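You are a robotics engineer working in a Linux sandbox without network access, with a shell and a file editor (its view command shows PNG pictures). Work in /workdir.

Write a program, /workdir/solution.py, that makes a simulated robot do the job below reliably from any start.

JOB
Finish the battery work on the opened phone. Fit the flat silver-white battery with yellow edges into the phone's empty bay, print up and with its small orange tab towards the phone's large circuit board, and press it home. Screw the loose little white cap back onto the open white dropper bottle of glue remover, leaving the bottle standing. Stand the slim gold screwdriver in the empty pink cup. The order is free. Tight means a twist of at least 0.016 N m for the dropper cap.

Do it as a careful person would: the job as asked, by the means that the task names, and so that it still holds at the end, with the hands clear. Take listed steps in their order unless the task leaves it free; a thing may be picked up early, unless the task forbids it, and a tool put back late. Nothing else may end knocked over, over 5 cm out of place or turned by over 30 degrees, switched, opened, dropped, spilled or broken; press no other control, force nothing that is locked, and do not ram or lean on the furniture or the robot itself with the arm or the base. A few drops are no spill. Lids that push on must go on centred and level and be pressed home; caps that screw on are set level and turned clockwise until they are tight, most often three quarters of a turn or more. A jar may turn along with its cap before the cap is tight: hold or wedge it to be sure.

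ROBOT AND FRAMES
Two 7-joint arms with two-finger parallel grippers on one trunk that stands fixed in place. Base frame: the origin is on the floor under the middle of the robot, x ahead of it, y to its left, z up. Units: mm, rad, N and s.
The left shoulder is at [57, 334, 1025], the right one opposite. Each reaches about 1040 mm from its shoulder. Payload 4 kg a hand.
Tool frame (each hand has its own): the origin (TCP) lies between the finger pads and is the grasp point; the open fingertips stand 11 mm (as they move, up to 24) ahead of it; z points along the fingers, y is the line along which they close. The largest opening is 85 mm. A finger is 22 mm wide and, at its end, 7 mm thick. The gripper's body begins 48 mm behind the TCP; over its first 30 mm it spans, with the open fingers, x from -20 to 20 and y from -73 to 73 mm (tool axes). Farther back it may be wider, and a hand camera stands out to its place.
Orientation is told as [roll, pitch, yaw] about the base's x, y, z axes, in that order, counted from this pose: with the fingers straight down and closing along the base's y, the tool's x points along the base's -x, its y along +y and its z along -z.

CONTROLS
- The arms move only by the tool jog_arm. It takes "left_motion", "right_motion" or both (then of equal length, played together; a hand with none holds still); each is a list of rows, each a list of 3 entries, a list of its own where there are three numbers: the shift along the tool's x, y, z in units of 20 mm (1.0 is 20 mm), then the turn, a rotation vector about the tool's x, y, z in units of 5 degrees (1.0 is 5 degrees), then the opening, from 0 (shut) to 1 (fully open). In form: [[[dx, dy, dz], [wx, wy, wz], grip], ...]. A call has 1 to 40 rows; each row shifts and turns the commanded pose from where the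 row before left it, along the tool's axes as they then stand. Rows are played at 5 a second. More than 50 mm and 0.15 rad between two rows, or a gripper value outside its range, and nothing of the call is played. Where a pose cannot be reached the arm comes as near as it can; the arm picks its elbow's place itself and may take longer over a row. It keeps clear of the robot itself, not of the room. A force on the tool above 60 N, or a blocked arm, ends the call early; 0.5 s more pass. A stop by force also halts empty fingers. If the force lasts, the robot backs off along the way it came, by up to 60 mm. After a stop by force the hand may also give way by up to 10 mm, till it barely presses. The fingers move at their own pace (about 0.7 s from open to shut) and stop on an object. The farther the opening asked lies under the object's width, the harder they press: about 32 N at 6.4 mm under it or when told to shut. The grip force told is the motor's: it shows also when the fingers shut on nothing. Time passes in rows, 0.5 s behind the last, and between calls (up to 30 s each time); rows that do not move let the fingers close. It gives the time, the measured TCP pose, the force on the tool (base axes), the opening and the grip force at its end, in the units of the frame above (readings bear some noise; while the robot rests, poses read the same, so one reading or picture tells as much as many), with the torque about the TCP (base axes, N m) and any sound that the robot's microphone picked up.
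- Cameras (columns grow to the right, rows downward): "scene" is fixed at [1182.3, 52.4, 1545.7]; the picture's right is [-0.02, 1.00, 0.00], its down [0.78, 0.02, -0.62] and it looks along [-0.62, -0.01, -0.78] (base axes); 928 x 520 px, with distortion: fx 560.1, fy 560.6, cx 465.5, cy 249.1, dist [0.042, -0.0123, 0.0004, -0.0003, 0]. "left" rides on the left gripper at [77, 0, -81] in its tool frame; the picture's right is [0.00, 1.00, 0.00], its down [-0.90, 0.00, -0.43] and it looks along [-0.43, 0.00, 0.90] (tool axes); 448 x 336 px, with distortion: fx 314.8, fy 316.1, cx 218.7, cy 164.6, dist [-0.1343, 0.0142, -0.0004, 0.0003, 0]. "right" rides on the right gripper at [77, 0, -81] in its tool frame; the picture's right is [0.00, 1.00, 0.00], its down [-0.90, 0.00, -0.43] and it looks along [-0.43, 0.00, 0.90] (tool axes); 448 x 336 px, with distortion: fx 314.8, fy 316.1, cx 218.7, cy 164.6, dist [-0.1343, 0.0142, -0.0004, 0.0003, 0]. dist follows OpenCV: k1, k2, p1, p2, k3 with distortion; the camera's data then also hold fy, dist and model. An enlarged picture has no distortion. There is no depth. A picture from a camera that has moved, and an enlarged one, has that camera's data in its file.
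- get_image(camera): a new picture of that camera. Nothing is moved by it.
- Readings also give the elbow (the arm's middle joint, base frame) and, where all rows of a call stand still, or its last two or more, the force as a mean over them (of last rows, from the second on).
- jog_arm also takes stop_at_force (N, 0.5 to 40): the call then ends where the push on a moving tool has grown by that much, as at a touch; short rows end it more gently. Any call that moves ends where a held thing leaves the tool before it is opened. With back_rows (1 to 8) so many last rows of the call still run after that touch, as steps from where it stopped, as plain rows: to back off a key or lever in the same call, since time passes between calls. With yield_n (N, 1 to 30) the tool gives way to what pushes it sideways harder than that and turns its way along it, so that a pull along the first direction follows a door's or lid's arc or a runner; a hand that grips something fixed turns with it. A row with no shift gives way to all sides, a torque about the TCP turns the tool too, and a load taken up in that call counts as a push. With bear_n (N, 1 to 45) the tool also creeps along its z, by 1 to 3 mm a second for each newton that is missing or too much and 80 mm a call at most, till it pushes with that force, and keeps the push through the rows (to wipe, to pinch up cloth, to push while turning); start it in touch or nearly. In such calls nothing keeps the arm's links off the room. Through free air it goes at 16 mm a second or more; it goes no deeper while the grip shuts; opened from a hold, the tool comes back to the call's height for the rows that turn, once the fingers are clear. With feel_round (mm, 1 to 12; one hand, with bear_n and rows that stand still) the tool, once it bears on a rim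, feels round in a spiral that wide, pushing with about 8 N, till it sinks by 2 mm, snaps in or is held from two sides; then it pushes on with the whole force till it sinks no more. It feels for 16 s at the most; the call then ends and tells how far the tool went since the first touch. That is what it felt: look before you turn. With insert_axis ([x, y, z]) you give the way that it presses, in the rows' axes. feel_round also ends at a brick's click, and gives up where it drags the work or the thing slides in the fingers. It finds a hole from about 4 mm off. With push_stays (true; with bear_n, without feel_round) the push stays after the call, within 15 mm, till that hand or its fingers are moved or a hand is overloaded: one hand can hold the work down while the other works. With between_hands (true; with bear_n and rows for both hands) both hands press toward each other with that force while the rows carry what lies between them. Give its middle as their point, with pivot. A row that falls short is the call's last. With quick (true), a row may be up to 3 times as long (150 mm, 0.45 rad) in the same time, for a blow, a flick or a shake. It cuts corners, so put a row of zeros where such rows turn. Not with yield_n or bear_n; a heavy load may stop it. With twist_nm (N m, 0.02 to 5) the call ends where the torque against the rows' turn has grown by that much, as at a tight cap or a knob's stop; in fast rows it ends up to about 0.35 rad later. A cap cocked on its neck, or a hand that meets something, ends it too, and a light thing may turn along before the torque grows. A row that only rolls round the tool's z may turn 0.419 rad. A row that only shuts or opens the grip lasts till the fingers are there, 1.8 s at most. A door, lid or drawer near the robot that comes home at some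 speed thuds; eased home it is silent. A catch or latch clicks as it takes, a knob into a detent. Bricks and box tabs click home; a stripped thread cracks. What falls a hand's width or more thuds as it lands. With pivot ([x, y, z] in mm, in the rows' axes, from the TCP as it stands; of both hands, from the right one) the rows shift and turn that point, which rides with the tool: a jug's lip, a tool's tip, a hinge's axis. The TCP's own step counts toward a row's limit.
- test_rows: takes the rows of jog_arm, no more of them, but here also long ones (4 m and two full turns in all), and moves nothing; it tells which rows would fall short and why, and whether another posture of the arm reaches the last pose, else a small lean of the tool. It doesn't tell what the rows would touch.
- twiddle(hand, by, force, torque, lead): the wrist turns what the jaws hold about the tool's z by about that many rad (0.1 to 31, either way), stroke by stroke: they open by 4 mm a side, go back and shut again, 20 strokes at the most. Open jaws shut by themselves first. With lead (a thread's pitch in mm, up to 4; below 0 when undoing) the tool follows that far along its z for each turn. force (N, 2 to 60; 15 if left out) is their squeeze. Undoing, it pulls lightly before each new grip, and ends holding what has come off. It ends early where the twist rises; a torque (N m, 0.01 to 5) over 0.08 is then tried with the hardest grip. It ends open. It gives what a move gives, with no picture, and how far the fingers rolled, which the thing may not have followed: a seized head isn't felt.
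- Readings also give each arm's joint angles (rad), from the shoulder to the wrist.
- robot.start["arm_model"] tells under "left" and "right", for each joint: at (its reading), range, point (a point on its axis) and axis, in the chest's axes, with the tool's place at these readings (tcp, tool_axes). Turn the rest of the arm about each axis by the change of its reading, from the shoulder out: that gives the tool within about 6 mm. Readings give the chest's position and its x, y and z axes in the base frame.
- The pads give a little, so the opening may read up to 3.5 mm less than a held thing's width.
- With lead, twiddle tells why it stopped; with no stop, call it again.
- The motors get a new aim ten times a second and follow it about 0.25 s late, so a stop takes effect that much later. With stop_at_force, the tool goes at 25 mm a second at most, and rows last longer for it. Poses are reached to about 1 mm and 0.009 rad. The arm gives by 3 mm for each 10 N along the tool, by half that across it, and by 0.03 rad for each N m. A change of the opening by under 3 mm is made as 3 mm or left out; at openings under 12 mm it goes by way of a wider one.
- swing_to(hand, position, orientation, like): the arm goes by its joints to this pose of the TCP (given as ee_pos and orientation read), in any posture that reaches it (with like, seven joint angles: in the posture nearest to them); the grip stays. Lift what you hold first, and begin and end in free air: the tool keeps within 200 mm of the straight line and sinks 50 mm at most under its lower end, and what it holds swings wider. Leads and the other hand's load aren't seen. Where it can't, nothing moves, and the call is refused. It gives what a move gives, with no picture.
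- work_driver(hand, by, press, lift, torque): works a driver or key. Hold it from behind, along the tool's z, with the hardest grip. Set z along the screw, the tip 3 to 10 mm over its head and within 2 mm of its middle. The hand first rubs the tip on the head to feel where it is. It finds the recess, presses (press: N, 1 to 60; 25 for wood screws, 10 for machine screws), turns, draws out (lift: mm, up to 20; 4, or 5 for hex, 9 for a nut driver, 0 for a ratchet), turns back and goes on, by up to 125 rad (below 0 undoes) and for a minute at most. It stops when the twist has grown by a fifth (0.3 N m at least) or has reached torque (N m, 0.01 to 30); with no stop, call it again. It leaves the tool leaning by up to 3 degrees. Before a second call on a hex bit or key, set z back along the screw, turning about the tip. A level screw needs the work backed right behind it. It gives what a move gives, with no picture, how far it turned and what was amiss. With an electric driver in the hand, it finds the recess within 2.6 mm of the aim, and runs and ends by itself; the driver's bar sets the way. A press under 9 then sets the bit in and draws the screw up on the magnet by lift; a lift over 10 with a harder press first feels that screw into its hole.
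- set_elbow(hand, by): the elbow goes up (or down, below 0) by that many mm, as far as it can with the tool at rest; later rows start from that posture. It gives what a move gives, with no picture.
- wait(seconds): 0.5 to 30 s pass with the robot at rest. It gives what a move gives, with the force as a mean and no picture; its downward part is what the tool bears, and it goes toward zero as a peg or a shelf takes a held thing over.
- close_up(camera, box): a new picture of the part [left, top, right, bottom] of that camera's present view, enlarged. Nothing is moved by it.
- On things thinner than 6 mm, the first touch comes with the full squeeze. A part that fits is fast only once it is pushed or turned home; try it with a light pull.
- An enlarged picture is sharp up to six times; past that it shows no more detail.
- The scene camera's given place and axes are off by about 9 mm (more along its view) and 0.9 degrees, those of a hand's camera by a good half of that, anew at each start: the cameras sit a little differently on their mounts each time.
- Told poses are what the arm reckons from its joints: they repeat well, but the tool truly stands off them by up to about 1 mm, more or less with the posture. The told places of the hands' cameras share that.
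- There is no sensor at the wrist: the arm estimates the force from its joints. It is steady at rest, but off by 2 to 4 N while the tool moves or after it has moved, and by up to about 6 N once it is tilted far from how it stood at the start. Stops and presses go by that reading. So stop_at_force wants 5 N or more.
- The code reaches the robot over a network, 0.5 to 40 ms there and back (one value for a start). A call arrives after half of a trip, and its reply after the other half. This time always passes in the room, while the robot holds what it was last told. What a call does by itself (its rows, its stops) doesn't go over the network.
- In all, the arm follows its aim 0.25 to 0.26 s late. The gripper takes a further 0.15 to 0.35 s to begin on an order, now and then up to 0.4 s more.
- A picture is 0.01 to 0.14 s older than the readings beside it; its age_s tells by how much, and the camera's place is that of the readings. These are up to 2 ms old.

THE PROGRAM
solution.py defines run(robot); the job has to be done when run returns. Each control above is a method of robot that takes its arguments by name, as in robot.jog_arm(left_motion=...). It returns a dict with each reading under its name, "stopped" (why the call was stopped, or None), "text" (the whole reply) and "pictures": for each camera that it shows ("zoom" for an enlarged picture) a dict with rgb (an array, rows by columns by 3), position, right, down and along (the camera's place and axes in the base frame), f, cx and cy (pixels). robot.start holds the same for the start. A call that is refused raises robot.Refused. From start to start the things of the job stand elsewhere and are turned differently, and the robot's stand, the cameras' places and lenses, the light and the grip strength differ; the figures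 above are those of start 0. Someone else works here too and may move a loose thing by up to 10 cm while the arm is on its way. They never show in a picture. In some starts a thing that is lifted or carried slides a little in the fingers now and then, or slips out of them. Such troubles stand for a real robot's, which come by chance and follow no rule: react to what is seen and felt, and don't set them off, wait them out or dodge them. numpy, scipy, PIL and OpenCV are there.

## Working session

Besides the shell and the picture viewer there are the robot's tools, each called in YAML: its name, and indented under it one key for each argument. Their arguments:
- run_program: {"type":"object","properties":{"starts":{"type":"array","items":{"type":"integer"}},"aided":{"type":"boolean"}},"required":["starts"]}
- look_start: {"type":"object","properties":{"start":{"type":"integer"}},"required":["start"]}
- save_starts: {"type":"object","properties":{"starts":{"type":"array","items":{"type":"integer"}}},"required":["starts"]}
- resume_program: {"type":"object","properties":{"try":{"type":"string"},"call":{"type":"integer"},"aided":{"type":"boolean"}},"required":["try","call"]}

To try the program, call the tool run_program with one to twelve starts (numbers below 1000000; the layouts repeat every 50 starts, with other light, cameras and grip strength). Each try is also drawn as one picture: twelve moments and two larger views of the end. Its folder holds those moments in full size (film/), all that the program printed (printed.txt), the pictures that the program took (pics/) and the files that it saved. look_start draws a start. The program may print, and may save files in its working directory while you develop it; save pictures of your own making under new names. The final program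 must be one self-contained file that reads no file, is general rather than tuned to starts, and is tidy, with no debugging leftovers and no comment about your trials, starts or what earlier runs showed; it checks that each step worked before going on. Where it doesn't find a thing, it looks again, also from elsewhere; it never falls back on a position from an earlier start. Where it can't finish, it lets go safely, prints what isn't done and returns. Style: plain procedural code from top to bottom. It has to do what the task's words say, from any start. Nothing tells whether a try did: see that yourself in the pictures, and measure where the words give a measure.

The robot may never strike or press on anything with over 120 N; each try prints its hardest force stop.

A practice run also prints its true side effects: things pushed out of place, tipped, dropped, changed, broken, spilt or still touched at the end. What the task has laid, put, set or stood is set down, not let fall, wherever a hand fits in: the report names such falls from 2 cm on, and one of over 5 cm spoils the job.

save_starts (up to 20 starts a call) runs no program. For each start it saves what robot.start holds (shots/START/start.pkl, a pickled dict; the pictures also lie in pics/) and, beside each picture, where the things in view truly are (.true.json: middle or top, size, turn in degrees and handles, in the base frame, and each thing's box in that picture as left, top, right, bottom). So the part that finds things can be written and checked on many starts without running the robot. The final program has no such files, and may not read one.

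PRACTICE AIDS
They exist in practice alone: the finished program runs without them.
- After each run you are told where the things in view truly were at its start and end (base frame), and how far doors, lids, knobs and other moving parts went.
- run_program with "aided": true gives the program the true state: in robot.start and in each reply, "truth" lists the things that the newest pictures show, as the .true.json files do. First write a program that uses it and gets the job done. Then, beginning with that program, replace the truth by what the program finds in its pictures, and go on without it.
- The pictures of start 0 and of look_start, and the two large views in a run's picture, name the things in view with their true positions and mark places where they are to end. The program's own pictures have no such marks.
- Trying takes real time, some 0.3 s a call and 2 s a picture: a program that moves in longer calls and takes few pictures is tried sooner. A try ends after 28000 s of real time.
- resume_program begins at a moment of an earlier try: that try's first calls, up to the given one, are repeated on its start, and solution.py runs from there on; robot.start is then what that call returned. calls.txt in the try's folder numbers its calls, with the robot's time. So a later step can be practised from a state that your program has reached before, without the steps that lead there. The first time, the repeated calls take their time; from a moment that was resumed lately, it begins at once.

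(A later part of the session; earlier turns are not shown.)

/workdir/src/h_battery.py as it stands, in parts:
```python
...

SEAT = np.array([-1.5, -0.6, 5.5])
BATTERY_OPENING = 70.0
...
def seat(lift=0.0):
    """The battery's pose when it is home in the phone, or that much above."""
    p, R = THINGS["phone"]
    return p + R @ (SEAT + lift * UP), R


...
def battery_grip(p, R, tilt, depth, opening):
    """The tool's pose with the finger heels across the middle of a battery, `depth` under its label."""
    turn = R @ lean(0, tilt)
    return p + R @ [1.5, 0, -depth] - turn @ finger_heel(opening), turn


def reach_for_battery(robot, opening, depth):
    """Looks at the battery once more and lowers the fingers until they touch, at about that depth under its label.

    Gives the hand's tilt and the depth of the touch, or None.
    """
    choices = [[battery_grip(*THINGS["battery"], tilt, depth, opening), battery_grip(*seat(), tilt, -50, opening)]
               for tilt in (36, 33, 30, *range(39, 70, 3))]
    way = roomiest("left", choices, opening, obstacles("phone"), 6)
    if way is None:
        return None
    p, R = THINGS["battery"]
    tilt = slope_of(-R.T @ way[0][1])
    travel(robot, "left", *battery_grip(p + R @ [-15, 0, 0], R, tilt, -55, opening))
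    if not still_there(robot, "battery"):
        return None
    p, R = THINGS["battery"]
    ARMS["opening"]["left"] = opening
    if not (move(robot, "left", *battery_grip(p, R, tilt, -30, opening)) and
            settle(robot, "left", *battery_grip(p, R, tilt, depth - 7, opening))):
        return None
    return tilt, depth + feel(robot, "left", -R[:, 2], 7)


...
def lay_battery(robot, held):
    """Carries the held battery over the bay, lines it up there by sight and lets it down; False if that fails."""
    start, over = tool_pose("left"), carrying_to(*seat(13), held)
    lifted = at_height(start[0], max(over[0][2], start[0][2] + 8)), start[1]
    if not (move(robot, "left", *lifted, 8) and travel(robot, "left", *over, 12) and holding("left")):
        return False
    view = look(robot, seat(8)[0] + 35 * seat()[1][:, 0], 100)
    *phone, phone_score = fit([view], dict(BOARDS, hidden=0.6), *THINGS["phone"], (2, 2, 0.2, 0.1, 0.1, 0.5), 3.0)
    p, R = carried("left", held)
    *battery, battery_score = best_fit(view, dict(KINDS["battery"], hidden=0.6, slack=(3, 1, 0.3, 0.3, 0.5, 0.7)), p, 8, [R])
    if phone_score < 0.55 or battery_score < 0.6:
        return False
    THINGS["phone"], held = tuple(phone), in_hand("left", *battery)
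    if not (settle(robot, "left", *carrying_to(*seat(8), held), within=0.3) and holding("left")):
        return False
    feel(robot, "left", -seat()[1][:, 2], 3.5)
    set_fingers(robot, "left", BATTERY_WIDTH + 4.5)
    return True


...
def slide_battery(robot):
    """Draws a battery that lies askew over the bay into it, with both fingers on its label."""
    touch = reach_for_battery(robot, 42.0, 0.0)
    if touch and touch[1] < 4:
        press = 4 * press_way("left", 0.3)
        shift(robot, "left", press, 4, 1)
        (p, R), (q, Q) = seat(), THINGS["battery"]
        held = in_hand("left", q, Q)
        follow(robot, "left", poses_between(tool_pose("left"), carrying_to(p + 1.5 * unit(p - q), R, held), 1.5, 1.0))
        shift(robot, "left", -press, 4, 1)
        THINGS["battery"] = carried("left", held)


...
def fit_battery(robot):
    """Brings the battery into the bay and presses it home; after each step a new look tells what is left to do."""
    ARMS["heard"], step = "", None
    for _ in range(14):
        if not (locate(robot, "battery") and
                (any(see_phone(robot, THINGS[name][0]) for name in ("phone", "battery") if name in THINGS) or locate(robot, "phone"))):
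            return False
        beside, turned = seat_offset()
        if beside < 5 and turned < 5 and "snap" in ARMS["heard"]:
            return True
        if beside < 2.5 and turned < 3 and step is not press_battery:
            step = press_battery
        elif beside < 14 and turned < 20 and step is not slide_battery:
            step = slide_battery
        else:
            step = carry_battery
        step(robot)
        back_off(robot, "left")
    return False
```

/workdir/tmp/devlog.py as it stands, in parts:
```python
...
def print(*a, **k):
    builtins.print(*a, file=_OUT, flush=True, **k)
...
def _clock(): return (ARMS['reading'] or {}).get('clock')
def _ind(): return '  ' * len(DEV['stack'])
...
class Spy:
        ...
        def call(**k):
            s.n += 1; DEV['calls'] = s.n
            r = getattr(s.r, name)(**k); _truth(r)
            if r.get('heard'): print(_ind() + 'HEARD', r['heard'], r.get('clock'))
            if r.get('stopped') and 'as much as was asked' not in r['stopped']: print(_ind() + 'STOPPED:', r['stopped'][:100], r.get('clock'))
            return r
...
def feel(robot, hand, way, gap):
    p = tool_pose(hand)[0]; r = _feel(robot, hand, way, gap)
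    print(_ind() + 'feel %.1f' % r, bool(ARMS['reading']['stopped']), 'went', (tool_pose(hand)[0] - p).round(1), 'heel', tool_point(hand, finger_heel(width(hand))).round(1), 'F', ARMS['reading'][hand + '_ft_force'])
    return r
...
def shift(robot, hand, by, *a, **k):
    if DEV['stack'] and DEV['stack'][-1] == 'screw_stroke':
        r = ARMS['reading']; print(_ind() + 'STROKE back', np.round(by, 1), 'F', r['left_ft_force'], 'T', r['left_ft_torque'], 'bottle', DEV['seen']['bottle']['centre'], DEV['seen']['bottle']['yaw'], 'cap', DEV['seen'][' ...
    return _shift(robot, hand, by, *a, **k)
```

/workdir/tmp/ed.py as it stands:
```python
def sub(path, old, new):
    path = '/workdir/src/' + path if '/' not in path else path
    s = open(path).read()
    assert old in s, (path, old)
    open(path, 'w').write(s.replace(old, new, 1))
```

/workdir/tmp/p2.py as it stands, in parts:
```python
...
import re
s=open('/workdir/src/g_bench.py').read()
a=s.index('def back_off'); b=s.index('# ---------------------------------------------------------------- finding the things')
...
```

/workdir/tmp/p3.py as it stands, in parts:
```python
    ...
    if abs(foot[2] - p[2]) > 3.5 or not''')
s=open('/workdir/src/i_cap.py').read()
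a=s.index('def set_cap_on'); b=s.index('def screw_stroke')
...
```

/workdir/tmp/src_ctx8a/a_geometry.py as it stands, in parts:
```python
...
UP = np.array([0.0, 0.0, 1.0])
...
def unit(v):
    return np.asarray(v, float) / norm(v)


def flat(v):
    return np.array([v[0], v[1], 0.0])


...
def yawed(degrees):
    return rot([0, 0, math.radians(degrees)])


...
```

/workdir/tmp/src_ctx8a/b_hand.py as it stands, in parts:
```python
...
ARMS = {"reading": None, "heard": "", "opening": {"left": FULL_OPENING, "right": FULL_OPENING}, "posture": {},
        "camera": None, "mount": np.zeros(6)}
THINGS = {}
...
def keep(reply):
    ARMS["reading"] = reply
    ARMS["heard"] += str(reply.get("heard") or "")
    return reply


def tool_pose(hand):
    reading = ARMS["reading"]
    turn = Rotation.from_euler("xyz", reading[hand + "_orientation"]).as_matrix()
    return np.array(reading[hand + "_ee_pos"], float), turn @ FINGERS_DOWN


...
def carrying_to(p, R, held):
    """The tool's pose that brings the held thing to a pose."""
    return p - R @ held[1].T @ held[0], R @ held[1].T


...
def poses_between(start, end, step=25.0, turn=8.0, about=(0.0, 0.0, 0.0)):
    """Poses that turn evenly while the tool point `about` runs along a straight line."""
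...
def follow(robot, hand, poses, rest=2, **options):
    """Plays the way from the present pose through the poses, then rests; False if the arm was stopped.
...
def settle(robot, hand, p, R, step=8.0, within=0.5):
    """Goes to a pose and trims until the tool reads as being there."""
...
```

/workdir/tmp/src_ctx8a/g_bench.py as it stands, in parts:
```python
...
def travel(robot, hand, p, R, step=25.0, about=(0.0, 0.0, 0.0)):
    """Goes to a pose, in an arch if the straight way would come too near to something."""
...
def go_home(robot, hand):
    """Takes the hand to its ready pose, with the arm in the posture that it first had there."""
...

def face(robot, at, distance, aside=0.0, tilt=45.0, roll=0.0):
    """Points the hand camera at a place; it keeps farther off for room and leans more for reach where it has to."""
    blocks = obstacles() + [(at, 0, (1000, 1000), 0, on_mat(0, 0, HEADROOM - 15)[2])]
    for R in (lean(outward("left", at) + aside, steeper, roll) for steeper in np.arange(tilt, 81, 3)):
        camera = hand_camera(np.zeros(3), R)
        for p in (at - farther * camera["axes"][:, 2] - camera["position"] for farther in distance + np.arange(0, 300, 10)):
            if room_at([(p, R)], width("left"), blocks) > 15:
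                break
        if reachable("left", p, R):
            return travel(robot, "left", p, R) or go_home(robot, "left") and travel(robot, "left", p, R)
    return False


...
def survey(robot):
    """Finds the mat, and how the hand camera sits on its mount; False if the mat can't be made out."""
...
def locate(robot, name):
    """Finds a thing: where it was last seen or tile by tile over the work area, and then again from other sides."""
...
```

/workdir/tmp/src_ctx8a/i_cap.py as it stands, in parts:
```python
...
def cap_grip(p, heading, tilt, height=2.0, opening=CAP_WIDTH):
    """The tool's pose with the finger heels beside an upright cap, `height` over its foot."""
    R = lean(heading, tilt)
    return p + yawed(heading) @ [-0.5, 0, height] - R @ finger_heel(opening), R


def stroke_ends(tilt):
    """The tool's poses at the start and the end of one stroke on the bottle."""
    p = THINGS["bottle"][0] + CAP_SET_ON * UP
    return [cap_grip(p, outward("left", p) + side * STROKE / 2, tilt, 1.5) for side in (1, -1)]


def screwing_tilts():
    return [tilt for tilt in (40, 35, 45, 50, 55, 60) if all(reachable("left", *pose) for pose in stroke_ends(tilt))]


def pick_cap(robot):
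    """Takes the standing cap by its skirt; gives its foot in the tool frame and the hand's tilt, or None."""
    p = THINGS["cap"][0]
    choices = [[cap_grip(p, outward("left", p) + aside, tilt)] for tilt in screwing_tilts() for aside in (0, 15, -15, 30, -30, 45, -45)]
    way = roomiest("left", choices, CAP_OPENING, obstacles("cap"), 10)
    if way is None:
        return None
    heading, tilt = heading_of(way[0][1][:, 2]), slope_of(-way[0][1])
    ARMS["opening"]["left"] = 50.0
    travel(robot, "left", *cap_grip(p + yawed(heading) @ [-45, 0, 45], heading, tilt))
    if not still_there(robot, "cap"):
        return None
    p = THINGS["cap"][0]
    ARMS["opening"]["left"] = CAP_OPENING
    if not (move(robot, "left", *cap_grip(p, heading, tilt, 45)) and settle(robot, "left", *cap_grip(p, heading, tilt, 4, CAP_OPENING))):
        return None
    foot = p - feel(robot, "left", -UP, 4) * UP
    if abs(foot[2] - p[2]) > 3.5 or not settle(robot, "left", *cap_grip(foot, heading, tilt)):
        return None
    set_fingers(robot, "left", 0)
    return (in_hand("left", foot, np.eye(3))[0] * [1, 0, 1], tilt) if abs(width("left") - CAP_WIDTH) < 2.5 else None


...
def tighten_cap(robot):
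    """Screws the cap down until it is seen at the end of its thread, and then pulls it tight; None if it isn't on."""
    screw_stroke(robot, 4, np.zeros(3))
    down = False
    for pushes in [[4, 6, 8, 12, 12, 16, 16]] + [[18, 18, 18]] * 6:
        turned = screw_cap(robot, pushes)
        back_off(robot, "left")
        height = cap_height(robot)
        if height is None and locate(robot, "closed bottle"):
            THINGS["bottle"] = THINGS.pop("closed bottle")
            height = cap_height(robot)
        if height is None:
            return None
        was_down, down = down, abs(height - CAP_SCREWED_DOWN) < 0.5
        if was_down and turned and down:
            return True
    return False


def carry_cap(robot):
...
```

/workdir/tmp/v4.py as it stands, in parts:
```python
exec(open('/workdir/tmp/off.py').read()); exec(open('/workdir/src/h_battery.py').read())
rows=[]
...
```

```bash
cd /workdir && python - <<'EOF'
exec(open('tmp/ed.py').read())
sub('src/g_bench.py','''def face(robot, at,''','''def approach(robot, p, R, spare=35.0):
    """Takes the empty left hand to a pose; afresh from its ready pose if a joint would have too little left to roll there."""
    arrived = travel(robot, "left", p, R)
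    if arrived and np.degrees(np.abs(ARMS["reading"]["left_joint angles"][2::2])).max() < 180 - spare:
        return True
    return go_home(robot, "left") and travel(robot, "left", p, R)


def face(robot, at,''')
sub('src/g_bench.py','''return travel(robot, "left", p, R) or go_home(robot, "left") and travel(robot, "left", p, R)''','''return approach(robot, p, R, 0)''')
sub('src/h_battery.py','[-1.5, -0.6, 5.5]','[-1.5, -0.35, 5.5]')
sub('src/h_battery.py','''    travel(robot, "left", *battery_grip(p + R @ [-15, 0, 0], R, tilt, -55, opening))''','''    approach(robot, *battery_grip(p + R @ [-15, 0, 0], R, tilt, -55, opening))''')
sub('src/h_battery.py','''    feel(robot, "left", -seat()[1][:, 2], 3.5)
''','''    touch = 4.5 - feel(robot, "left", -seat()[1][:, 2], 3.5)
    settle(robot, "left", *carrying_to(*seat(np.clip(touch, 2, 4) + 1), held), within=0.3)
''')
sub('src/h_battery.py','''        follow(robot, "left", poses_between(tool_pose("left"), carrying_to(p + 1.5 * unit(p - q), R, held), 1.5, 1.0))
''','''        goal = carrying_to(p + 2 * unit(p - q), R, held)
        follow(robot, "left", poses_between(tool_pose("left"), goal, 1.5, 1.0))
        for _ in range(3):
            shift(robot, "left", flat(goal[0] - tool_pose("left")[0]), 1.0)
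''')
sub('src/h_battery.py','''ARMS["heard"], step = "", None''','''ARMS["heard"], steps = "", [None]''')
sub('src/h_battery.py','''        if beside < 2.5 and turned < 3 and step is not press_battery:
            step = press_battery
        elif beside < 14 and turned < 20 and step is not slide_battery:
            step = slide_battery
        else:
            step = carry_battery
        step(robot)
''','''        if beside < (2.5 if steps[-1] is slide_battery else 1.4) and turned < 3 and steps[-1] is not press_battery:
            steps.append(press_battery)
        elif beside < 14 and turned < 20 and slide_battery not in steps[-2:]:
            steps.append(slide_battery)
        else:
            steps.append(carry_battery)
        steps[-1](robot)
''')
sub('src/i_cap.py','''    travel(robot, "left", *cap_grip(p + yawed(heading) @ [-45, 0, 45], heading, tilt))''','''    approach(robot, *cap_grip(p + yawed(heading) @ [-45, 0, 45], heading, tilt))''')
sub('src/i_cap.py','''        if was_down and turned and down:
            return True
''','''        if was_down and turned and down:
            return True
        for p, R in (stroke_ends(tilt)[0] for tilt in screwing_tilts()[:1]):
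            approach(robot, p - 60 * R[:, 2], R)
''')
EOF
cat >> tmp/devlog.py <<'EOF'
_approach = approach
def approach(robot, p, R, spare=35.0):
    t = _clock(); r = _approach(robot, p, R, spare)
    if spare: print(_ind() + 'approach', r, np.array(ARMS['reading']['left_joint angles']), 'took %.1f' % (_clock() - t))
    return r
EOF
cat > tmp/t_slide.py <<'EOF'
def run(robot):
    keep(robot.start); ARMS["opening"]["left"] = 85.0
    shift(robot, "left", 60 * UP, 20)
    survey(robot); locate(robot, "phone"); go_home(robot, "left")
    THINGS["battery"] = seat()
    print('RESULT', fit_battery(robot))
EOF
tmp/mk.sh tmp/t_slide.py
```

```text
(no output)
```

resume_program:
  try: "041_start29"
  call: 209
  aided: true

```text
start 29: the program ran to its end; ended at 393 s after 49 calls; force stops 0; side effects: none; picture: runs/042_start29/film.png
truly, at the start (base frame, mm): opened phone middle [901.0, -87.0, 772.0], turned -99.0 degrees; glue remover bottle middle [915.0, 124.0, 779.0], turned 9.0 degrees; precision screwdriver middle [825.0, -203.0, 767.0], turned 0.0 degrees; cup top [875.0, -210.0, 767.0], turned -90.0 degrees; temperature down key middle [843.0, -323.0, 868.0], slid to -0.0 (shut 0.0, open 2.0); dropper cap middle [840.0, 150.0, 770.0], turned -90.0 degrees; air flow dial middle [833.0, -332.0, 834.0], turned to 120.0 degrees (shut 0.0, open 240.0); near clamp screw middle [836.0, 243.0, 772.0], turned to -0.0 degrees (shut -3240.0, open 3240.0); station power switch middle [818.0, -373.0, 829.0], turned to 12.0 degrees (shut -12.0, open 12.0); hot air handpiece middle [830.0, -439.0, 854.0], turned -108.0 degrees; tape scrap middle [869.0, 127.0, 760.0], turned -90.0 degrees; phone battery middle [867.0, 35.0, 765.0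], turned -90.0 degrees; charging port board middle [832.0, -76.0, 768.0], turned -99.0 degrees; pen cup middle [875.0, -210.0, 793.0], turned -90.0 degrees; near holder jaw middle [884.0, 249.0, 776.0], slid to 0.0 (shut -18.0, open 18.0)
truly, at the end (base frame, mm): opened phone middle [911.0, -91.0, 772.0], turned -98.0 degrees; glue remover bottle middle [915.0, 124.0, 779.0], turned 9.0 degrees; precision screwdriver middle [826.0, -204.0, 767.0], turned 0.0 degrees; cup top [877.0, -211.0, 767.0], turned -90.0 degrees; warm preset key middle [820.0, -374.0, 868.0], slid to -0.0 (shut 0.0, open 2.0); near clamp screw middle [836.0, 243.0, 772.0], turned to -0.0 degrees (shut -3240.0, open 3240.0); hot air handpiece middle [830.0, -439.0, 854.0], turned -108.0 degrees; temperature up key middle [833.0, -345.0, 868.0], slid to -0.0 (shut 0.0, open 2.0); dropper cap middle [840.0, 150.0, 770.0], turned -90.0 degrees; station power switch middle [818.0, -373.0, 829.0], turned to 12.0 degrees (shut -12.0, open 12.0); temperature down key middle [843.0, -323.0, 868.0], slid to -0.0 (shut 0.0, open 2.0); air flow dial middle [833.0, -332.0, 834.0], turned to 120.0 degrees (shut 0.0, open 240.0); near holder jaw middle [884.0, 249.0, 776.0], slid to 0.0 (shut -18.0, open 18.0); tape scrap middle [869.0, 127.0, 760.0], turned -90.0 degrees; board holder middle [918.0, 265.0, 770.0], turned -83.0 degrees; hot air station middle [888.0, -401.0, 843.0], turned -114.0 degrees
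truly, parts that move: temperature down key slides from 0 (shut) to 2 (open) mm: -0 at the start, -0 to -0 on the way, -0 at the end; air flow dial turns from 0 (shut) to 240 (open) degrees: 120 at the start, 120 to 120 on the way, 120 at the end; near clamp screw turns from -3240 (shut) to 3240 (open) degrees: -0 at the start, -0 to -0 on the way, -0 at the end; station power switch turns from -12 (shut) to 12 (open) degrees: 12 at the start, 12 to 12 on the way, 12 at the end; near holder jaw slides from -18 (shut) to 18 (open) mm: 0 at the start, 0 to 0 on the way, 0 at the end; far holder jaw slides from -18 (shut) to 18 (open) mm: 0 at the start, 0 to 0 on the way, 0 at the end; temperature up key slides from 0 (shut) to 2 (open) mm: -0 at the start, -0 to -0 on the way, -0 at the end; far clamp screw turns from -3240 (shut) to 3240 (open) degrees: 0 at the start, 0 to 0 on the way, 0 at the end
Traceback (most recent call last):
  File "solution.py", line 1512, in run
    try: _run(Spy(robot))
         ~~~~^^^^^^^^^^^^
  File "solution.py", line 1413, in run
    THINGS["battery"] = seat()
                        ~~~~^^
  File "solution.py", line 939, in seat
    p, R = THINGS["phone"]
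           ~~~~~~^^^^^^^^^
KeyError: 'phone'
```

```bash
cd /workdir && cat > tmp/bb.sh <<'EOF'
#!/bin/bash
for s in "$@"; do echo == $s; awk '/^> fit_battery/,/^fit_battery/' /workdir/runs/$s/out.txt | grep -E "TRUTH phone|feel|offset|  > [cps]|HEARD|STOP|MOVE|approach|^fit_b" | grep -v "^    seat_off" | sed -E 's/ +/ /g; s/heel.*//; s/ call.*//' | cut -c1-110; done
EOF
chmod +x tmp/bb.sh; tmp/bb.sh 042_start29
```

```text
== 042_start29
```

```bash
cd /workdir && ls src tmp | head -100 && wc -l src/*.py && cat tmp/mk.sh && cat tmp/t_slide.py && cat src/a_geometry.py src/b_hand.py
```

```text
src:
a_geometry.py
b_hand.py
c_camera.py
d_models.py
e_kinds.py
f_mount.py
g_bench.py
h_battery.py
i_cap.py
j_driver.py
k_run.py

tmp:
b.sh
base.py
bb.sh
c1.py
c10.py
c11.py
c12.py
c13.py
c14.py
c15.py
c16.py
c17.py
c2.py
c3.py
c4.py
c5.py
c6.py
c7.py
c8.py
c9.py
cal.py
capl.py
collect.py
devlog.py
dropper.py
e1.py
e10.py
e11.py
e12.py
e13.py
e14.py
e15.py
e16.py
e2.py
e3.py
e4.py
e5.py
e6.py
e7.py
e8.py
e9.py
ed.py
m1.png
m2.png
m3.py
m4.py
meas.py
meas2.py
mk.sh
mont.py
o.sh
off.py
p1.py
p2.py
p3.py
p4.py
p5.py
quiet.py
s.sh
show.py
show2.py
src_ctx3
src_ctx4
src_ctx5
src_ctx6
src_ctx7
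src_ctx8a
st.py
t1.py
t2.py
t3.py
t_body.py
t_capdrop.py
t_drop.py
t_drv.py
t_hold.py
t_lay.py
t_loc.py
t_mat.py
t_mu.py
t_right.py
t_roll.py
t_slide.py
t_twist.py
v1.png
v1.py
   74 src/a_geometry.py
  179 src/b_hand.py
   82 src/c_camera.py
  191 src/d_models.py
  101 src/e_kinds.py
   67 src/f_mount.py
  233 src/g_bench.py
  151 src/h_battery.py
  205 src/i_cap.py
   94 src/j_driver.py
   31 src/k_run.py
 1408 total
#!/bin/bash
cd /workdir; cat src/[a-k]_*.py $1 tmp/devlog.py > solution.py; python -m pyflakes solution.py 2>/dev/null | grep -v redefinition; python -c "import ast;ast.parse(open('solution.py').read())"
def run(robot):
    keep(robot.start); ARMS["opening"]["left"] = 85.0
    shift(robot, "left", 60 * UP, 20)
    survey(robot); locate(robot, "phone"); go_home(robot, "left")
    THINGS["battery"] = seat()
    print('RESULT', fit_battery(robot))
"""Fits the battery into the phone, screws the cap onto the dropper bottle and stands the screwdriver in the cup.

Units are mm, N and degrees unless a name says otherwise; places are in the base frame.
"""
import itertools
import math

import cv2
import numpy as np
from scipy.spatial.transform import Rotation


# ---------------------------------------------------------------- geometry

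UP = np.array([0.0, 0.0, 1.0])
FINGERS_DOWN = np.diag([-1.0, 1.0, -1.0])


def norm(v):
    return float(np.linalg.norm(v))


def unit(v):
    return np.asarray(v, float) / norm(v)


def flat(v):
    return np.array([v[0], v[1], 0.0])


def at_height(p, z):
    return np.array([p[0], p[1], z])


def rot(rotvec):
    return Rotation.from_rotvec(rotvec).as_matrix()


def rotvec(R):
    return Rotation.from_matrix(R).as_rotvec()


def yawed(degrees):
    return rot([0, 0, math.radians(degrees)])


def heading_of(v):
    return math.degrees(math.atan2(v[1], v[0]))


def wrapped(degrees):
    return (degrees + 180) % 360 - 180


def angle_between(Ra, Rb):
    return math.degrees(norm(rotvec(Ra.T @ Rb)))


def slope_of(R):
    """How far the z axis of R leans from the vertical."""
    return math.degrees(math.acos(min(1.0, R[2, 2])))


def bettered(errors, x, scale):
    """One Gauss-Newton step towards the least sum of squared errors."""
    now = errors(x)
    slopes = np.array([errors(x + step) - now for step in np.diag(scale * 1e-4)]).T / 1e-4
    return x - scale * np.linalg.lstsq(slopes, now, rcond=None)[0]


def lean(heading, tilt, roll=0.0):
    """Tool axes with the fingers leaning by tilt towards heading; at roll 0 the camera is on top."""
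    return yawed(heading) @ rot([0, -math.radians(tilt), 0]) @ np.diag([1.0, -1.0, -1.0]) @ yawed(roll)


# ---------------------------------------------------------------- the hand and the room it needs

FULL_OPENING = 85.0
WRIST_BEHIND_TCP = 309.5
WRIST_REACH = 705.0
SHOULDERS = {"left": np.array([60.0, 330.0, 1025.0]), "right": np.array([60.0, -330.0, 1025.0])}

ARMS = {"reading": None, "heard": "", "opening": {"left": FULL_OPENING, "right": FULL_OPENING}, "posture": {},
        "camera": None, "mount": np.zeros(6)}
THINGS = {}


def finger_end(opening):
    """How far ahead of the TCP the fingers end; they swing forward as they close."""
    return math.sqrt(57.5 ** 2 - (opening / 2 - 5.5) ** 2) - 33.0


def finger_heel(opening):
    """The edge of the finger ends that is lowest when the hand leans with its camera on top."""
    return np.array([-11.0, 0.0, finger_end(opening)])


def hand_parts(opening):
    """The hand as tapered blocks, each given by its eight corners in the tool frame."""
    end, half = finger_end(opening), opening / 2
    cuts = [(end, 11, half, half + 7), (end - 34, 11, half, half + 8), (end - 46, 14, half, half + 31),
            (end - 57, 20, half / 2, half + 31), (-62, 20, 0, max(61, half + 31)), (-95, 20, 0, 45 + 0.6 * half), (-220, 32, 0, 45)]
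    parts = [[[[(x, side * y, z) for x in (-thick, thick)] for y in (inner, outer)] for z, thick, inner, outer in pair]
             for pair in zip(cuts, cuts[1:]) for side in (-1, 1)]
    for xs, side, zs in (((-40, 40), 27, (-90, -135)), ((-45, 45), 27, (-135, -220)), ((45, 95), 24, (-78, -180))):
        parts.append([[[(x, y, z) for x in xs] for y in (-side, side)] for z in zs])
    return np.array(parts, float)


def hand_points(opening):
    along, across, through = (np.linspace([1, 0], [0, 1], n) for n in (6, 4, 4))
    return np.einsum("ai,bj,ck,nijkd->nabcd", along, across, through, hand_parts(opening)).reshape(-1, 3)


def gap_to(points, block):
    """The least distance from the points to an upright block with rounded sides; below 0 inside it."""
    middle, heading, half_sizes, radius, top = block
    q = np.abs((points - middle) @ yawed(heading))[:, :2] - half_sizes
    beside = np.linalg.norm(np.maximum(q, 0), axis=1) + np.minimum(q.max(1), 0) - radius
    above = points[:, 2] - top
    return np.where((beside > 0) & (above > 0), np.hypot(beside, above), np.maximum(beside, above)).min()


def clearance(points, blocks):
    return min((gap_to(points, block) for block in blocks), default=math.inf)


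def reachable(hand, p, R):
    return norm(p - WRIST_BEHIND_TCP * R[:, 2] - SHOULDERS[hand]) < WRIST_REACH


def outward(hand, p):
    """The heading from the shoulder to a place."""
    return heading_of(p - SHOULDERS[hand])


# ---------------------------------------------------------------- moving

def keep(reply):
    ARMS["reading"] = reply
    ARMS["heard"] += str(reply.get("heard") or "")
    return reply


def tool_pose(hand):
    reading = ARMS["reading"]
    turn = Rotation.from_euler("xyz", reading[hand + "_orientation"]).as_matrix()
    return np.array(reading[hand + "_ee_pos"], float), turn @ FINGERS_DOWN


def tool_point(hand, point):
    p, R = tool_pose(hand)
    return p + R @ point


def in_hand(hand, p, R):
    """A pose told in the tool frame."""
    q, Q = tool_pose(hand)
    return Q.T @ (p - q), Q.T @ R


def carried(hand, held):
    """Where a thing is that has the pose `held` in the tool frame."""
    return tool_point(hand, held[0]), tool_pose(hand)[1] @ held[1]


def carrying_to(p, R, held):
    """The tool's pose that brings the held thing to a pose."""
    return p - R @ held[1].T @ held[0], R @ held[1].T


def width(hand):
    return ARMS["reading"][hand + "_gripper_width"]


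def poses_between(start, end, step=25.0, turn=8.0, about=(0.0, 0.0, 0.0)):
    """Poses that turn evenly while the tool point `about` runs along a straight line."""
    (p0, R0), (p1, R1) = start, end
    a, b = p0 + R0 @ about, p1 + R1 @ about
    count = max(1, math.ceil(max(norm(b - a) / step, angle_between(R0, R1) / turn)))
    turns = [(k / count, R0 @ rot(rotvec(R0.T @ R1) * k / count)) for k in range(1, count + 1)]
    return [(a + (b - a) * share - R @ about, R) for share, R in turns]


def poses_through(corners, **options):
    return [pose for pair in zip(corners, corners[1:]) for pose in poses_between(*pair, **options)]


def follow(robot, hand, poses, rest=2, **options):
    """Plays the way from the present pose through the poses, then rests; False if the arm was stopped.

    Rows are steps, so a push that the arm keeps up against something stays as it is.
    """
    grip = ARMS["opening"][hand] / FULL_OPENING
    poses = [tool_pose(hand)] + poses
    poses += poses[-1:] * rest
    rows = [[(R0.T @ (p1 - p0) / 20).tolist(), (np.degrees(rotvec(R0.T @ R1)) / 5).tolist(), grip]
            for (p0, R0), (p1, R1) in zip(poses, poses[1:])]
    return not any(keep(robot.jog_arm(**{hand + "_motion": rows[first:first + 40]}, **options))["stopped"]
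                   for first in range(0, len(rows), 40))


def move(robot, hand, p, R, step=25.0, about=(0.0, 0.0, 0.0)):
    """Goes straight to a pose; False if the arm was stopped or does not get there."""
    for _ in range(3):
        if not follow(robot, hand, poses_between(tool_pose(hand), (p, R), step, about=about)):
            return False
        if norm(tool_pose(hand)[0] - p) < 2.5 and angle_between(tool_pose(hand)[1], R) < 1.2:
            return True
    return False


def settle(robot, hand, p, R, step=8.0, within=0.5):
    """Goes to a pose and trims until the tool reads as being there."""
    arrived = move(robot, hand, p, R, step)
    for _ in range(5):
        q, Q = tool_pose(hand)
        if not arrived or norm(p - q) < within:
            break
        arrived = follow(robot, hand, [(q + 0.6 * (p - q), Q)], rest=1)
    return arrived


def shift(robot, hand, by, step=8.0, rest=2, **options):
    p, R = tool_pose(hand)
    return follow(robot, hand, poses_between((p, R), (p + by, R), step), rest, **options)


def feel(robot, hand, way, gap):
    """Creeps along a way until the tool touches; gives how far beyond the expected gap that is (below 0: sooner)."""
    goal, beyond = tool_pose(hand)[0] + gap * way, -gap
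    for _ in range(2):
        shift(robot, hand, (10 - beyond) * way, 0.8, 0, stop_at_force=5.0)
        beyond = (tool_pose(hand)[0] - goal) @ way
        if beyond > -2.0:
            break
    return beyond


def press_way(hand, inward):
    """The way to aim for a press straight down: a little inward, because the arm stretches as it gives."""
    return -UP - inward * unit(flat(tool_pose(hand)[0] - SHOULDERS[hand]))


def set_fingers(robot, hand, opening):
    ARMS["opening"][hand] = opening
    return follow(robot, hand, [], rest=5)


def holding(hand):
    """Whether something keeps the fingers from closing as far as they were told to."""
    return width(hand) > ARMS["opening"][hand] + 3.0
```

```bash
cd /workdir && cat src/g_bench.py src/h_battery.py
```

```text
# ---------------------------------------------------------------- getting about the bench

BENCH_HEIGHT = 760.0
HEADROOM = 70.0
WORK_AREA = np.array([(-105.0, -200.0), (105.0, 295.0)])
READY = {"left": (np.array([600.0, 200.0, 1000.0]), lean(-10, 25)), "right": (np.array([560.0, -400.0, 1060.0]), lean(10, 25, -70))}

# Equipment crowds the bench around the work area: x and y on the mat, heading, half sizes, height.
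EQUIPMENT = [(262, -50, 0, (150, 180), 185), (262, 330, 0, (150, 200), 65), (20, 337, 5, (85, 48), 18),
             (-14, -332, -116, (77, 86), 165), (-84, -362, -110, (100, 25), 177), (-77, -255, 0, (14, 14), 90)]
# The room that a thing takes around and over its origin: half sizes, radius, height.
BULK = {"phone": [((88, 37), 0, 11)], "cap": [((0, 0), 7, 21)], "cup": [((0, 0), 26, 61)],
        "bottle": [((0, 0), 11.5, 32), ((0, 0), 7, 39)]}


def on_mat(x, y, z=0.0):
    p, R = THINGS["mat"]
    return p + R @ [x, y, z]


def floor_at(p):
    """The height of the mat, or of the table where the place is beside the mat."""
    middle, R = THINGS["mat"]
    return middle[2] - MAT_THICKNESS * (np.abs((p - middle) @ R)[:2] > MAT_HALF).any()


def blocks_of(name):
    p, R = THINGS[name]
    return [(p, heading_of(R[:, 0]), half_sizes, radius, p[2] + height) for half_sizes, radius, height in BULK.get(name, [])]


def obstacles(*but):
    """Blocks for the equipment and for the things as they were last seen."""
    middle, R = THINGS["mat"]
    blocks = [(on_mat(x, y), heading_of(R[:, 0]) + heading, half_sizes, 0, middle[2] + height)
              for x, y, heading, half_sizes, height in EQUIPMENT]
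    return blocks + [block for name in THINGS if name not in but for block in blocks_of(name)]


def room_at(poses, opening, blocks):
    points = hand_points(opening)
    return min(clearance(points @ R.T + p, blocks) for p, R in poses)


def roomiest(hand, choices, opening, blocks, enough):
    """Of several lists of poses that are all in reach, the first that leaves enough room, or else the most."""
    best, most = None, 0.0
    for poses in choices:
        room = room_at(poses, opening, blocks) if all(reachable(hand, *pose) for pose in poses) else 0.0
        if room > most:
            best, most = poses, room
        if room >= enough:
            break
    return best


def travel(robot, hand, p, R, step=25.0, about=(0.0, 0.0, 0.0)):
    """Goes to a pose, in an arch if the straight way would come too near to something."""
    start, blocks = tool_pose(hand), obstacles()
    needed = min(15.0, room_at([start, (p, R)], width(hand), blocks) - 2)
    for rise in (0, 30, 60, 100, 150):
        way = poses_through([start, (start[0] + rise * UP, start[1]), (p + rise * UP, R)], step=step, about=about)
        if room_at(way, width(hand), blocks) > needed:
            break
    if rise:
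        follow(robot, hand, way)
        if not move(robot, hand, *way[-1], step):
            return False
    return move(robot, hand, p, R, step, about)


def set_down(robot, hand, p, R):
    """Sets what the hand still holds down on the bench, which it meets with the tool at about this pose."""
    over = at_height(p, max(tool_pose(hand)[0][2], p[2] + 12))
    if holding(hand) and travel(robot, hand, over, R, 12) and move(robot, hand, p + 6 * UP, R, 8):
        feel(robot, hand, -UP, 6)


def back_off(robot, hand):
    """Lets go, lifts the hand clear of the work and opens it."""
    if holding(hand):
        set_fingers(robot, hand, min(width(hand) + 10, FULL_OPENING))
    shift(robot, hand, 55 * UP, 12, 1)
    set_fingers(robot, hand, FULL_OPENING)


def go_home(robot, hand):
    """Takes the hand to its ready pose, with the arm in the posture that it first had there."""
    p, R = READY[hand]
    options = {"like": ARMS["posture"][hand]} if hand in ARMS["posture"] else {}
    if options:
        travel(robot, hand, p, R)
    orientation = Rotation.from_matrix(R @ FINGERS_DOWN).as_euler("xyz").tolist()
    try:
        keep(robot.swing_to(hand=hand, position=p.tolist(), orientation=orientation, **options))
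    except robot.Refused:
        return travel(robot, hand, p, R)
    ARMS["posture"].setdefault(hand, list(ARMS["reading"][hand + "_joint angles"]))
    return True


def approach(robot, p, R, spare=35.0):
    """Takes the empty left hand to a pose; afresh from its ready pose if a joint would have too little left to roll there."""
    arrived = travel(robot, "left", p, R)
    if arrived and np.degrees(np.abs(ARMS["reading"]["left_joint angles"][2::2])).max() < 180 - spare:
        return True
    return go_home(robot, "left") and travel(robot, "left", p, R)


def face(robot, at, distance, aside=0.0, tilt=45.0, roll=0.0):
    """Points the hand camera at a place; it keeps farther off for room and leans more for reach where it has to."""
    blocks = obstacles() + [(at, 0, (1000, 1000), 0, on_mat(0, 0, HEADROOM - 15)[2])]
    for R in (lean(outward("left", at) + aside, steeper, roll) for steeper in np.arange(tilt, 81, 3)):
        camera = hand_camera(np.zeros(3), R)
        for p in (at - farther * camera["axes"][:, 2] - camera["position"] for farther in distance + np.arange(0, 300, 10)):
            if room_at([(p, R)], width("left"), blocks) > 15:
                break
        if reachable("left", p, R):
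            return approach(robot, p, R, 0)
    return False


# ---------------------------------------------------------------- finding the things

# Views for finding the camera's true place: x and y on the mat, distance, aside, tilt, roll.
SURVEY = [(-20, 65, 260, 10, 35, 0), (-20, 175, 220, 25, 45, 0), (-30, 95, 190, 0, 25, 45), (-20, -15, 220, -20, 40, 0),
          (-20, 85, 200, 0, 65, 0), (-20, 125, 300, -5, 45, -45), (0, 20, 360, 10, 40, 0)]
# Sides to look at a thing from: aside, tilt.
SIDES = [(0, 52), (-25, 60), (25, 60)]


def mat_in_scene(view):
    """The middle of the largest patch of the mat's blue, or None."""
    red, green, blue = (cv2.GaussianBlur(view["rgb"], (0, 0), 1) + 10).transpose(2, 0, 1)
    mask = (blue > 1.5 * red) & (green > 1.3 * red) & (green > 0.5 * blue) & (green < 0.9 * blue) & (blue > 80)
    mask = cv2.morphologyEx(mask.astype(np.uint8), cv2.MORPH_OPEN, np.ones((3, 3), np.uint8))
    if mask.sum() < 500:
        return None
    _, labels, stats, _ = cv2.connectedComponentsWithStats(cv2.morphologyEx(mask, cv2.MORPH_CLOSE, np.ones((9, 9), np.uint8)))
    areas = stats[1:, cv2.CC_STAT_AREA]
    rows, columns = np.nonzero(np.isin(labels, 1 + np.flatnonzero(areas > 0.15 * areas.max())) & (mask > 0))
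    middle = cv2.minAreaRect(on_plane(view, np.c_[columns, rows], BENCH_HEIGHT)[:, :2].astype(np.float32))[0]
    return at_height(middle, BENCH_HEIGHT)


def survey(robot):
    """Finds the mat, and how the hand camera sits on its mount; False if the mat can't be made out."""
    middle = mat_in_scene(as_view(robot.get_image(camera="scene")["pictures"]["scene"]))
    if middle is None:
        return False
    THINGS["mat"] = middle, np.eye(3)
    p, R = tool_pose("left")
    view = as_view(robot.get_image(camera="left")["pictures"]["left"])
    ARMS["camera"], ARMS["mount"] = dict(view, position=R.T @ (view["position"] - p), axes=R.T @ view["axes"]), np.zeros(6)
    go_home(robot, "right")
    go_home(robot, "left")
    views = []
    for x, y, *stance in SURVEY:
        face(robot, on_mat(x, y), *stance)
        views.append(look(robot))
    ARMS["mount"] = fit_mount(views, on_mat(*SURVEY[0][:2], 5))
    views = [remounted(view, ARMS["mount"]) for view in views]
    _, p, R = scan(views[-1], KINDS["mat"], middle, 60, [yawed(heading) for heading in range(-30, 31, 2)])[0]
    p, R, score = fit(views, KINDS["mat"], p, R, (10, 10, 10, 0.01, 0.01, 3), 8.0)
    THINGS["mat"] = p, yawed(heading_of(R[:, 0]))
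    return score > 0.4


def resting(name, p):
    """The place at the height that a thing has when it rests there, on the bench or on the phone."""
    on_phone = name != "phone" and "phone" in THINGS and gap_to(p[None] - 100 * UP, blocks_of("phone")[0]) < 0
    return at_height(p, (THINGS["phone"][0][2] + 4 if on_phone else floor_at(p)) + KINDS[name]["rest"])


def best_fit(view, kind, p, spread, turns):
    """The pose near a place that agrees best with the view, and that agreement."""
    fits = [fit([view], kind, q, R, kind["slack"], 2 * kind["grain"]) for _, q, R in scan(view, kind, p, spread, turns, 3)]
    return max(fits, key=lambda found: found[2])


def sight(robot, kind, p, turns, spread):
    """Looks closely for a kind of thing near a place; gives its pose, or None if it isn't there."""
    view = look(robot, p + kind["centre"] * turns[0][:, 2], kind["size"] + 2 * spread)
    p, R, score = best_fit(view, kind, p, spread, turns)
    return (p, R) if score > kind["sure"] else None


def still_there(robot, name, **changes):
    """Checks from where the camera stands that a thing is about where it was last seen, and notes its pose anew."""
    pose = sight(robot, dict(KINDS[name], hidden=0.5, **changes), THINGS[name][0], [THINGS[name][1]], 5)
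    THINGS[name] = pose or THINGS[name]
    return pose is not None


def confirm(robot, name, p):
    """Notes a thing's pose if it shows at the same spot near this place from two sides."""
    kind, poses = KINDS[name], []
    for aside, tilt in SIDES:
        face(robot, p + kind["centre"] * UP, max(200, 1.2 * kind["size"]), aside, tilt)
        pose = sight(robot, kind, resting(name, p), kind["turns"], 12 * kind["grain"])
        for earlier in poses if pose else []:
            if norm(flat(earlier[0] - pose[0])) < 3 and angle_between(earlier[1], pose[1]) < 8:
                THINGS[name] = earlier
                return True
        poses += [pose] if pose else []
        if aside and not poses:
            break
    return False


def tiles(pitch, margin):
    """Places that cover the work area and a margin around it."""
    xs, ys = (np.linspace(low + pitch / 2, high - pitch / 2, math.ceil((high - low) / pitch))
              for low, high in WORK_AREA.T + [-margin, margin])
    return [on_mat(x, y) for x in xs for y in ys]


def locate(robot, name):
    """Finds a thing: where it was last seen or tile by tile over the work area, and then again from other sides."""
    kind, first = KINDS[name], THINGS.get(name, tool_pose("left"))[0]
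    if name in THINGS and confirm(robot, name, first):
        return True
    for (aside, tilt), margin in zip(SIDES, (0, 0, 70)):
        for tile in (resting(name, p) for p in sorted(tiles(kind["tile"], margin), key=lambda p: norm(p - first))):
            face(robot, tile + kind["centre"] * UP, 130 + kind["tile"], aside, tilt)
            view = look(robot, tile + kind["centre"] * UP, kind["tile"] + kind["size"])
            p, _, score = best_fit(view, kind, tile, 0.6 * kind["tile"], kind["turns"])
            if score > 0.8 * kind["sure"] and confirm(robot, name, p):
                return True
    THINGS.pop(name, None)
    return False


# ---------------------------------------------------------------- the battery

SEAT = np.array([-1.5, -0.35, 5.5])
BATTERY_OPENING = 70.0
BOARDS = dict(KINDS["phone"], edges=board_edges, grain=2.0, spacing=8.0)


def seat(lift=0.0):
    """The battery's pose when it is home in the phone, or that much above."""
    p, R = THINGS["phone"]
    return p + R @ (SEAT + lift * UP), R


def seat_offset():
    """How far the battery lies beside its seat, and by how many degrees it is turned against it."""
    (p, R), (q, Q) = seat(), THINGS["battery"]
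    return norm((R.T @ (q - p))[:2]), abs(heading_of(R.T @ Q[:, 0]))


def see_phone(robot, p):
    """Finds the phone near a place by its boards, and in the same picture the battery if that is close by."""
    face(robot, p, 210, 0, 40)
    view = look(robot, p, 200)
    *phone, score = best_fit(view, BOARDS, resting("phone", p), 40, LYING_FLAT)
    if score < 0.65:
        return False
    THINGS["phone"] = tuple(phone)
    *battery, score = best_fit(view, KINDS["battery"], THINGS["battery"][0], 4, [THINGS["battery"][1]])
    if score > KINDS["battery"]["sure"] and seat_offset()[0] < 40:
        THINGS["battery"] = tuple(battery)
    return True


def battery_grip(p, R, tilt, depth, opening):
    """The tool's pose with the finger heels across the middle of a battery, `depth` under its label."""
    turn = R @ lean(0, tilt)
    return p + R @ [1.5, 0, -depth] - turn @ finger_heel(opening), turn


def reach_for_battery(robot, opening, depth):
    """Looks at the battery once more and lowers the fingers until they touch, at about that depth under its label.

    Gives the hand's tilt and the depth of the touch, or None.
    """
    choices = [[battery_grip(*THINGS["battery"], tilt, depth, opening), battery_grip(*seat(), tilt, -50, opening)]
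               for tilt in (36, 33, 30, *range(39, 70, 3))]
    way = roomiest("left", choices, opening, obstacles("phone"), 6)
    if way is None:
        return None
    p, R = THINGS["battery"]
    tilt = slope_of(-R.T @ way[0][1])
    approach(robot, *battery_grip(p + R @ [-15, 0, 0], R, tilt, -55, opening))
    if not still_there(robot, "battery"):
        return None
    p, R = THINGS["battery"]
    ARMS["opening"]["left"] = opening
    if not (move(robot, "left", *battery_grip(p, R, tilt, -30, opening)) and
            settle(robot, "left", *battery_grip(p, R, tilt, depth - 7, opening))):
        return None
    return tilt, depth + feel(robot, "left", -R[:, 2], 7)


def pick_battery(robot):
    """Takes the battery by its long edges; gives its pose in the hand, or None."""
    touch = reach_for_battery(robot, BATTERY_OPENING, BATTERY_THICKNESS)
    if touch is None or touch[1] < 1.5:
        return None
    (p, R), (tilt, depth) = THINGS["battery"], touch
    settle(robot, "left", *battery_grip(p, R, tilt, min(depth - 0.6, 6), BATTERY_WIDTH))
    set_fingers(robot, "left", 52)
    place, _ = in_hand("left", p, R)
    return (place * [1, 0, 1], lean(0, tilt).T) if abs(width("left") - BATTERY_WIDTH) < 3 else None


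def lay_battery(robot, held):
    """Carries the held battery over the bay, lines it up there by sight and lets it down; False if that fails."""
    start, over = tool_pose("left"), carrying_to(*seat(13), held)
    lifted = at_height(start[0], max(over[0][2], start[0][2] + 8)), start[1]
    if not (move(robot, "left", *lifted, 8) and travel(robot, "left", *over, 12) and holding("left")):
        return False
    view = look(robot, seat(8)[0] + 35 * seat()[1][:, 0], 100)
    *phone, phone_score = fit([view], dict(BOARDS, hidden=0.6), *THINGS["phone"], (2, 2, 0.2, 0.1, 0.1, 0.5), 3.0)
    p, R = carried("left", held)
    *battery, battery_score = best_fit(view, dict(KINDS["battery"], hidden=0.6, slack=(3, 1, 0.3, 0.3, 0.5, 0.7)), p, 8, [R])
    if phone_score < 0.55 or battery_score < 0.6:
        return False
    THINGS["phone"], held = tuple(phone), in_hand("left", *battery)
    if not (settle(robot, "left", *carrying_to(*seat(8), held), within=0.3) and holding("left")):
        return False
    touch = 4.5 - feel(robot, "left", -seat()[1][:, 2], 3.5)
    settle(robot, "left", *carrying_to(*seat(np.clip(touch, 2, 4) + 1), held), within=0.3)
    set_fingers(robot, "left", BATTERY_WIDTH + 4.5)
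    return True


def carry_battery(robot):
    """Moves the battery from where it lies into the bay, or else back."""
    held = pick_battery(robot)
    if held:
        picked_at = tool_pose("left")
        if not lay_battery(robot, held):
            set_down(robot, "left", *picked_at)
        THINGS["battery"] = carried("left", held)


def slide_battery(robot):
    """Draws a battery that lies askew over the bay into it, with both fingers on its label."""
    touch = reach_for_battery(robot, 42.0, 0.0)
    if touch and touch[1] < 4:
        press = 4 * press_way("left", 0.3)
        shift(robot, "left", press, 4, 1)
        (p, R), (q, Q) = seat(), THINGS["battery"]
        held = in_hand("left", q, Q)
        goal = carrying_to(p + 2 * unit(p - q), R, held)
        follow(robot, "left", poses_between(tool_pose("left"), goal, 1.5, 1.0))
        for _ in range(3):
            shift(robot, "left", flat(goal[0] - tool_pose("left")[0]), 1.0)
        shift(robot, "left", -press, 4, 1)
        THINGS["battery"] = carried("left", held)


def press_battery(robot):
    """Presses on the battery's middle with the closed fingers, harder and harder until it snaps home."""
    touch = reach_for_battery(robot, 0.0, 0.0)
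    way = tool_pose("left")[1].T @ unit(press_way("left", 0.1))
    for force in (10, 16, 22, 28, 34, 40) if touch and touch[1] < 4 else ():
        if not follow(robot, "left", [], 10, bear_n=force, insert_axis=way.tolist(), push_stays=True) or "snap" in ARMS["heard"]:
            break


def fit_battery(robot):
    """Brings the battery into the bay and presses it home; after each step a new look tells what is left to do."""
    ARMS["heard"], steps = "", [None]
    for _ in range(14):
        if not (locate(robot, "battery") and
                (any(see_phone(robot, THINGS[name][0]) for name in ("phone", "battery") if name in THINGS) or locate(robot, "phone"))):
            return False
        beside, turned = seat_offset()
        if beside < 5 and turned < 5 and "snap" in ARMS["heard"]:
            return True
        if beside < (2.5 if steps[-1] is slide_battery else 1.4) and turned < 3 and steps[-1] is not press_battery:
            steps.append(press_battery)
        elif beside < 14 and turned < 20 and slide_battery not in steps[-2:]:
            steps.append(slide_battery)
        else:
            steps.append(carry_battery)
        steps[-1](robot)
        back_off(robot, "left")
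    return False
```

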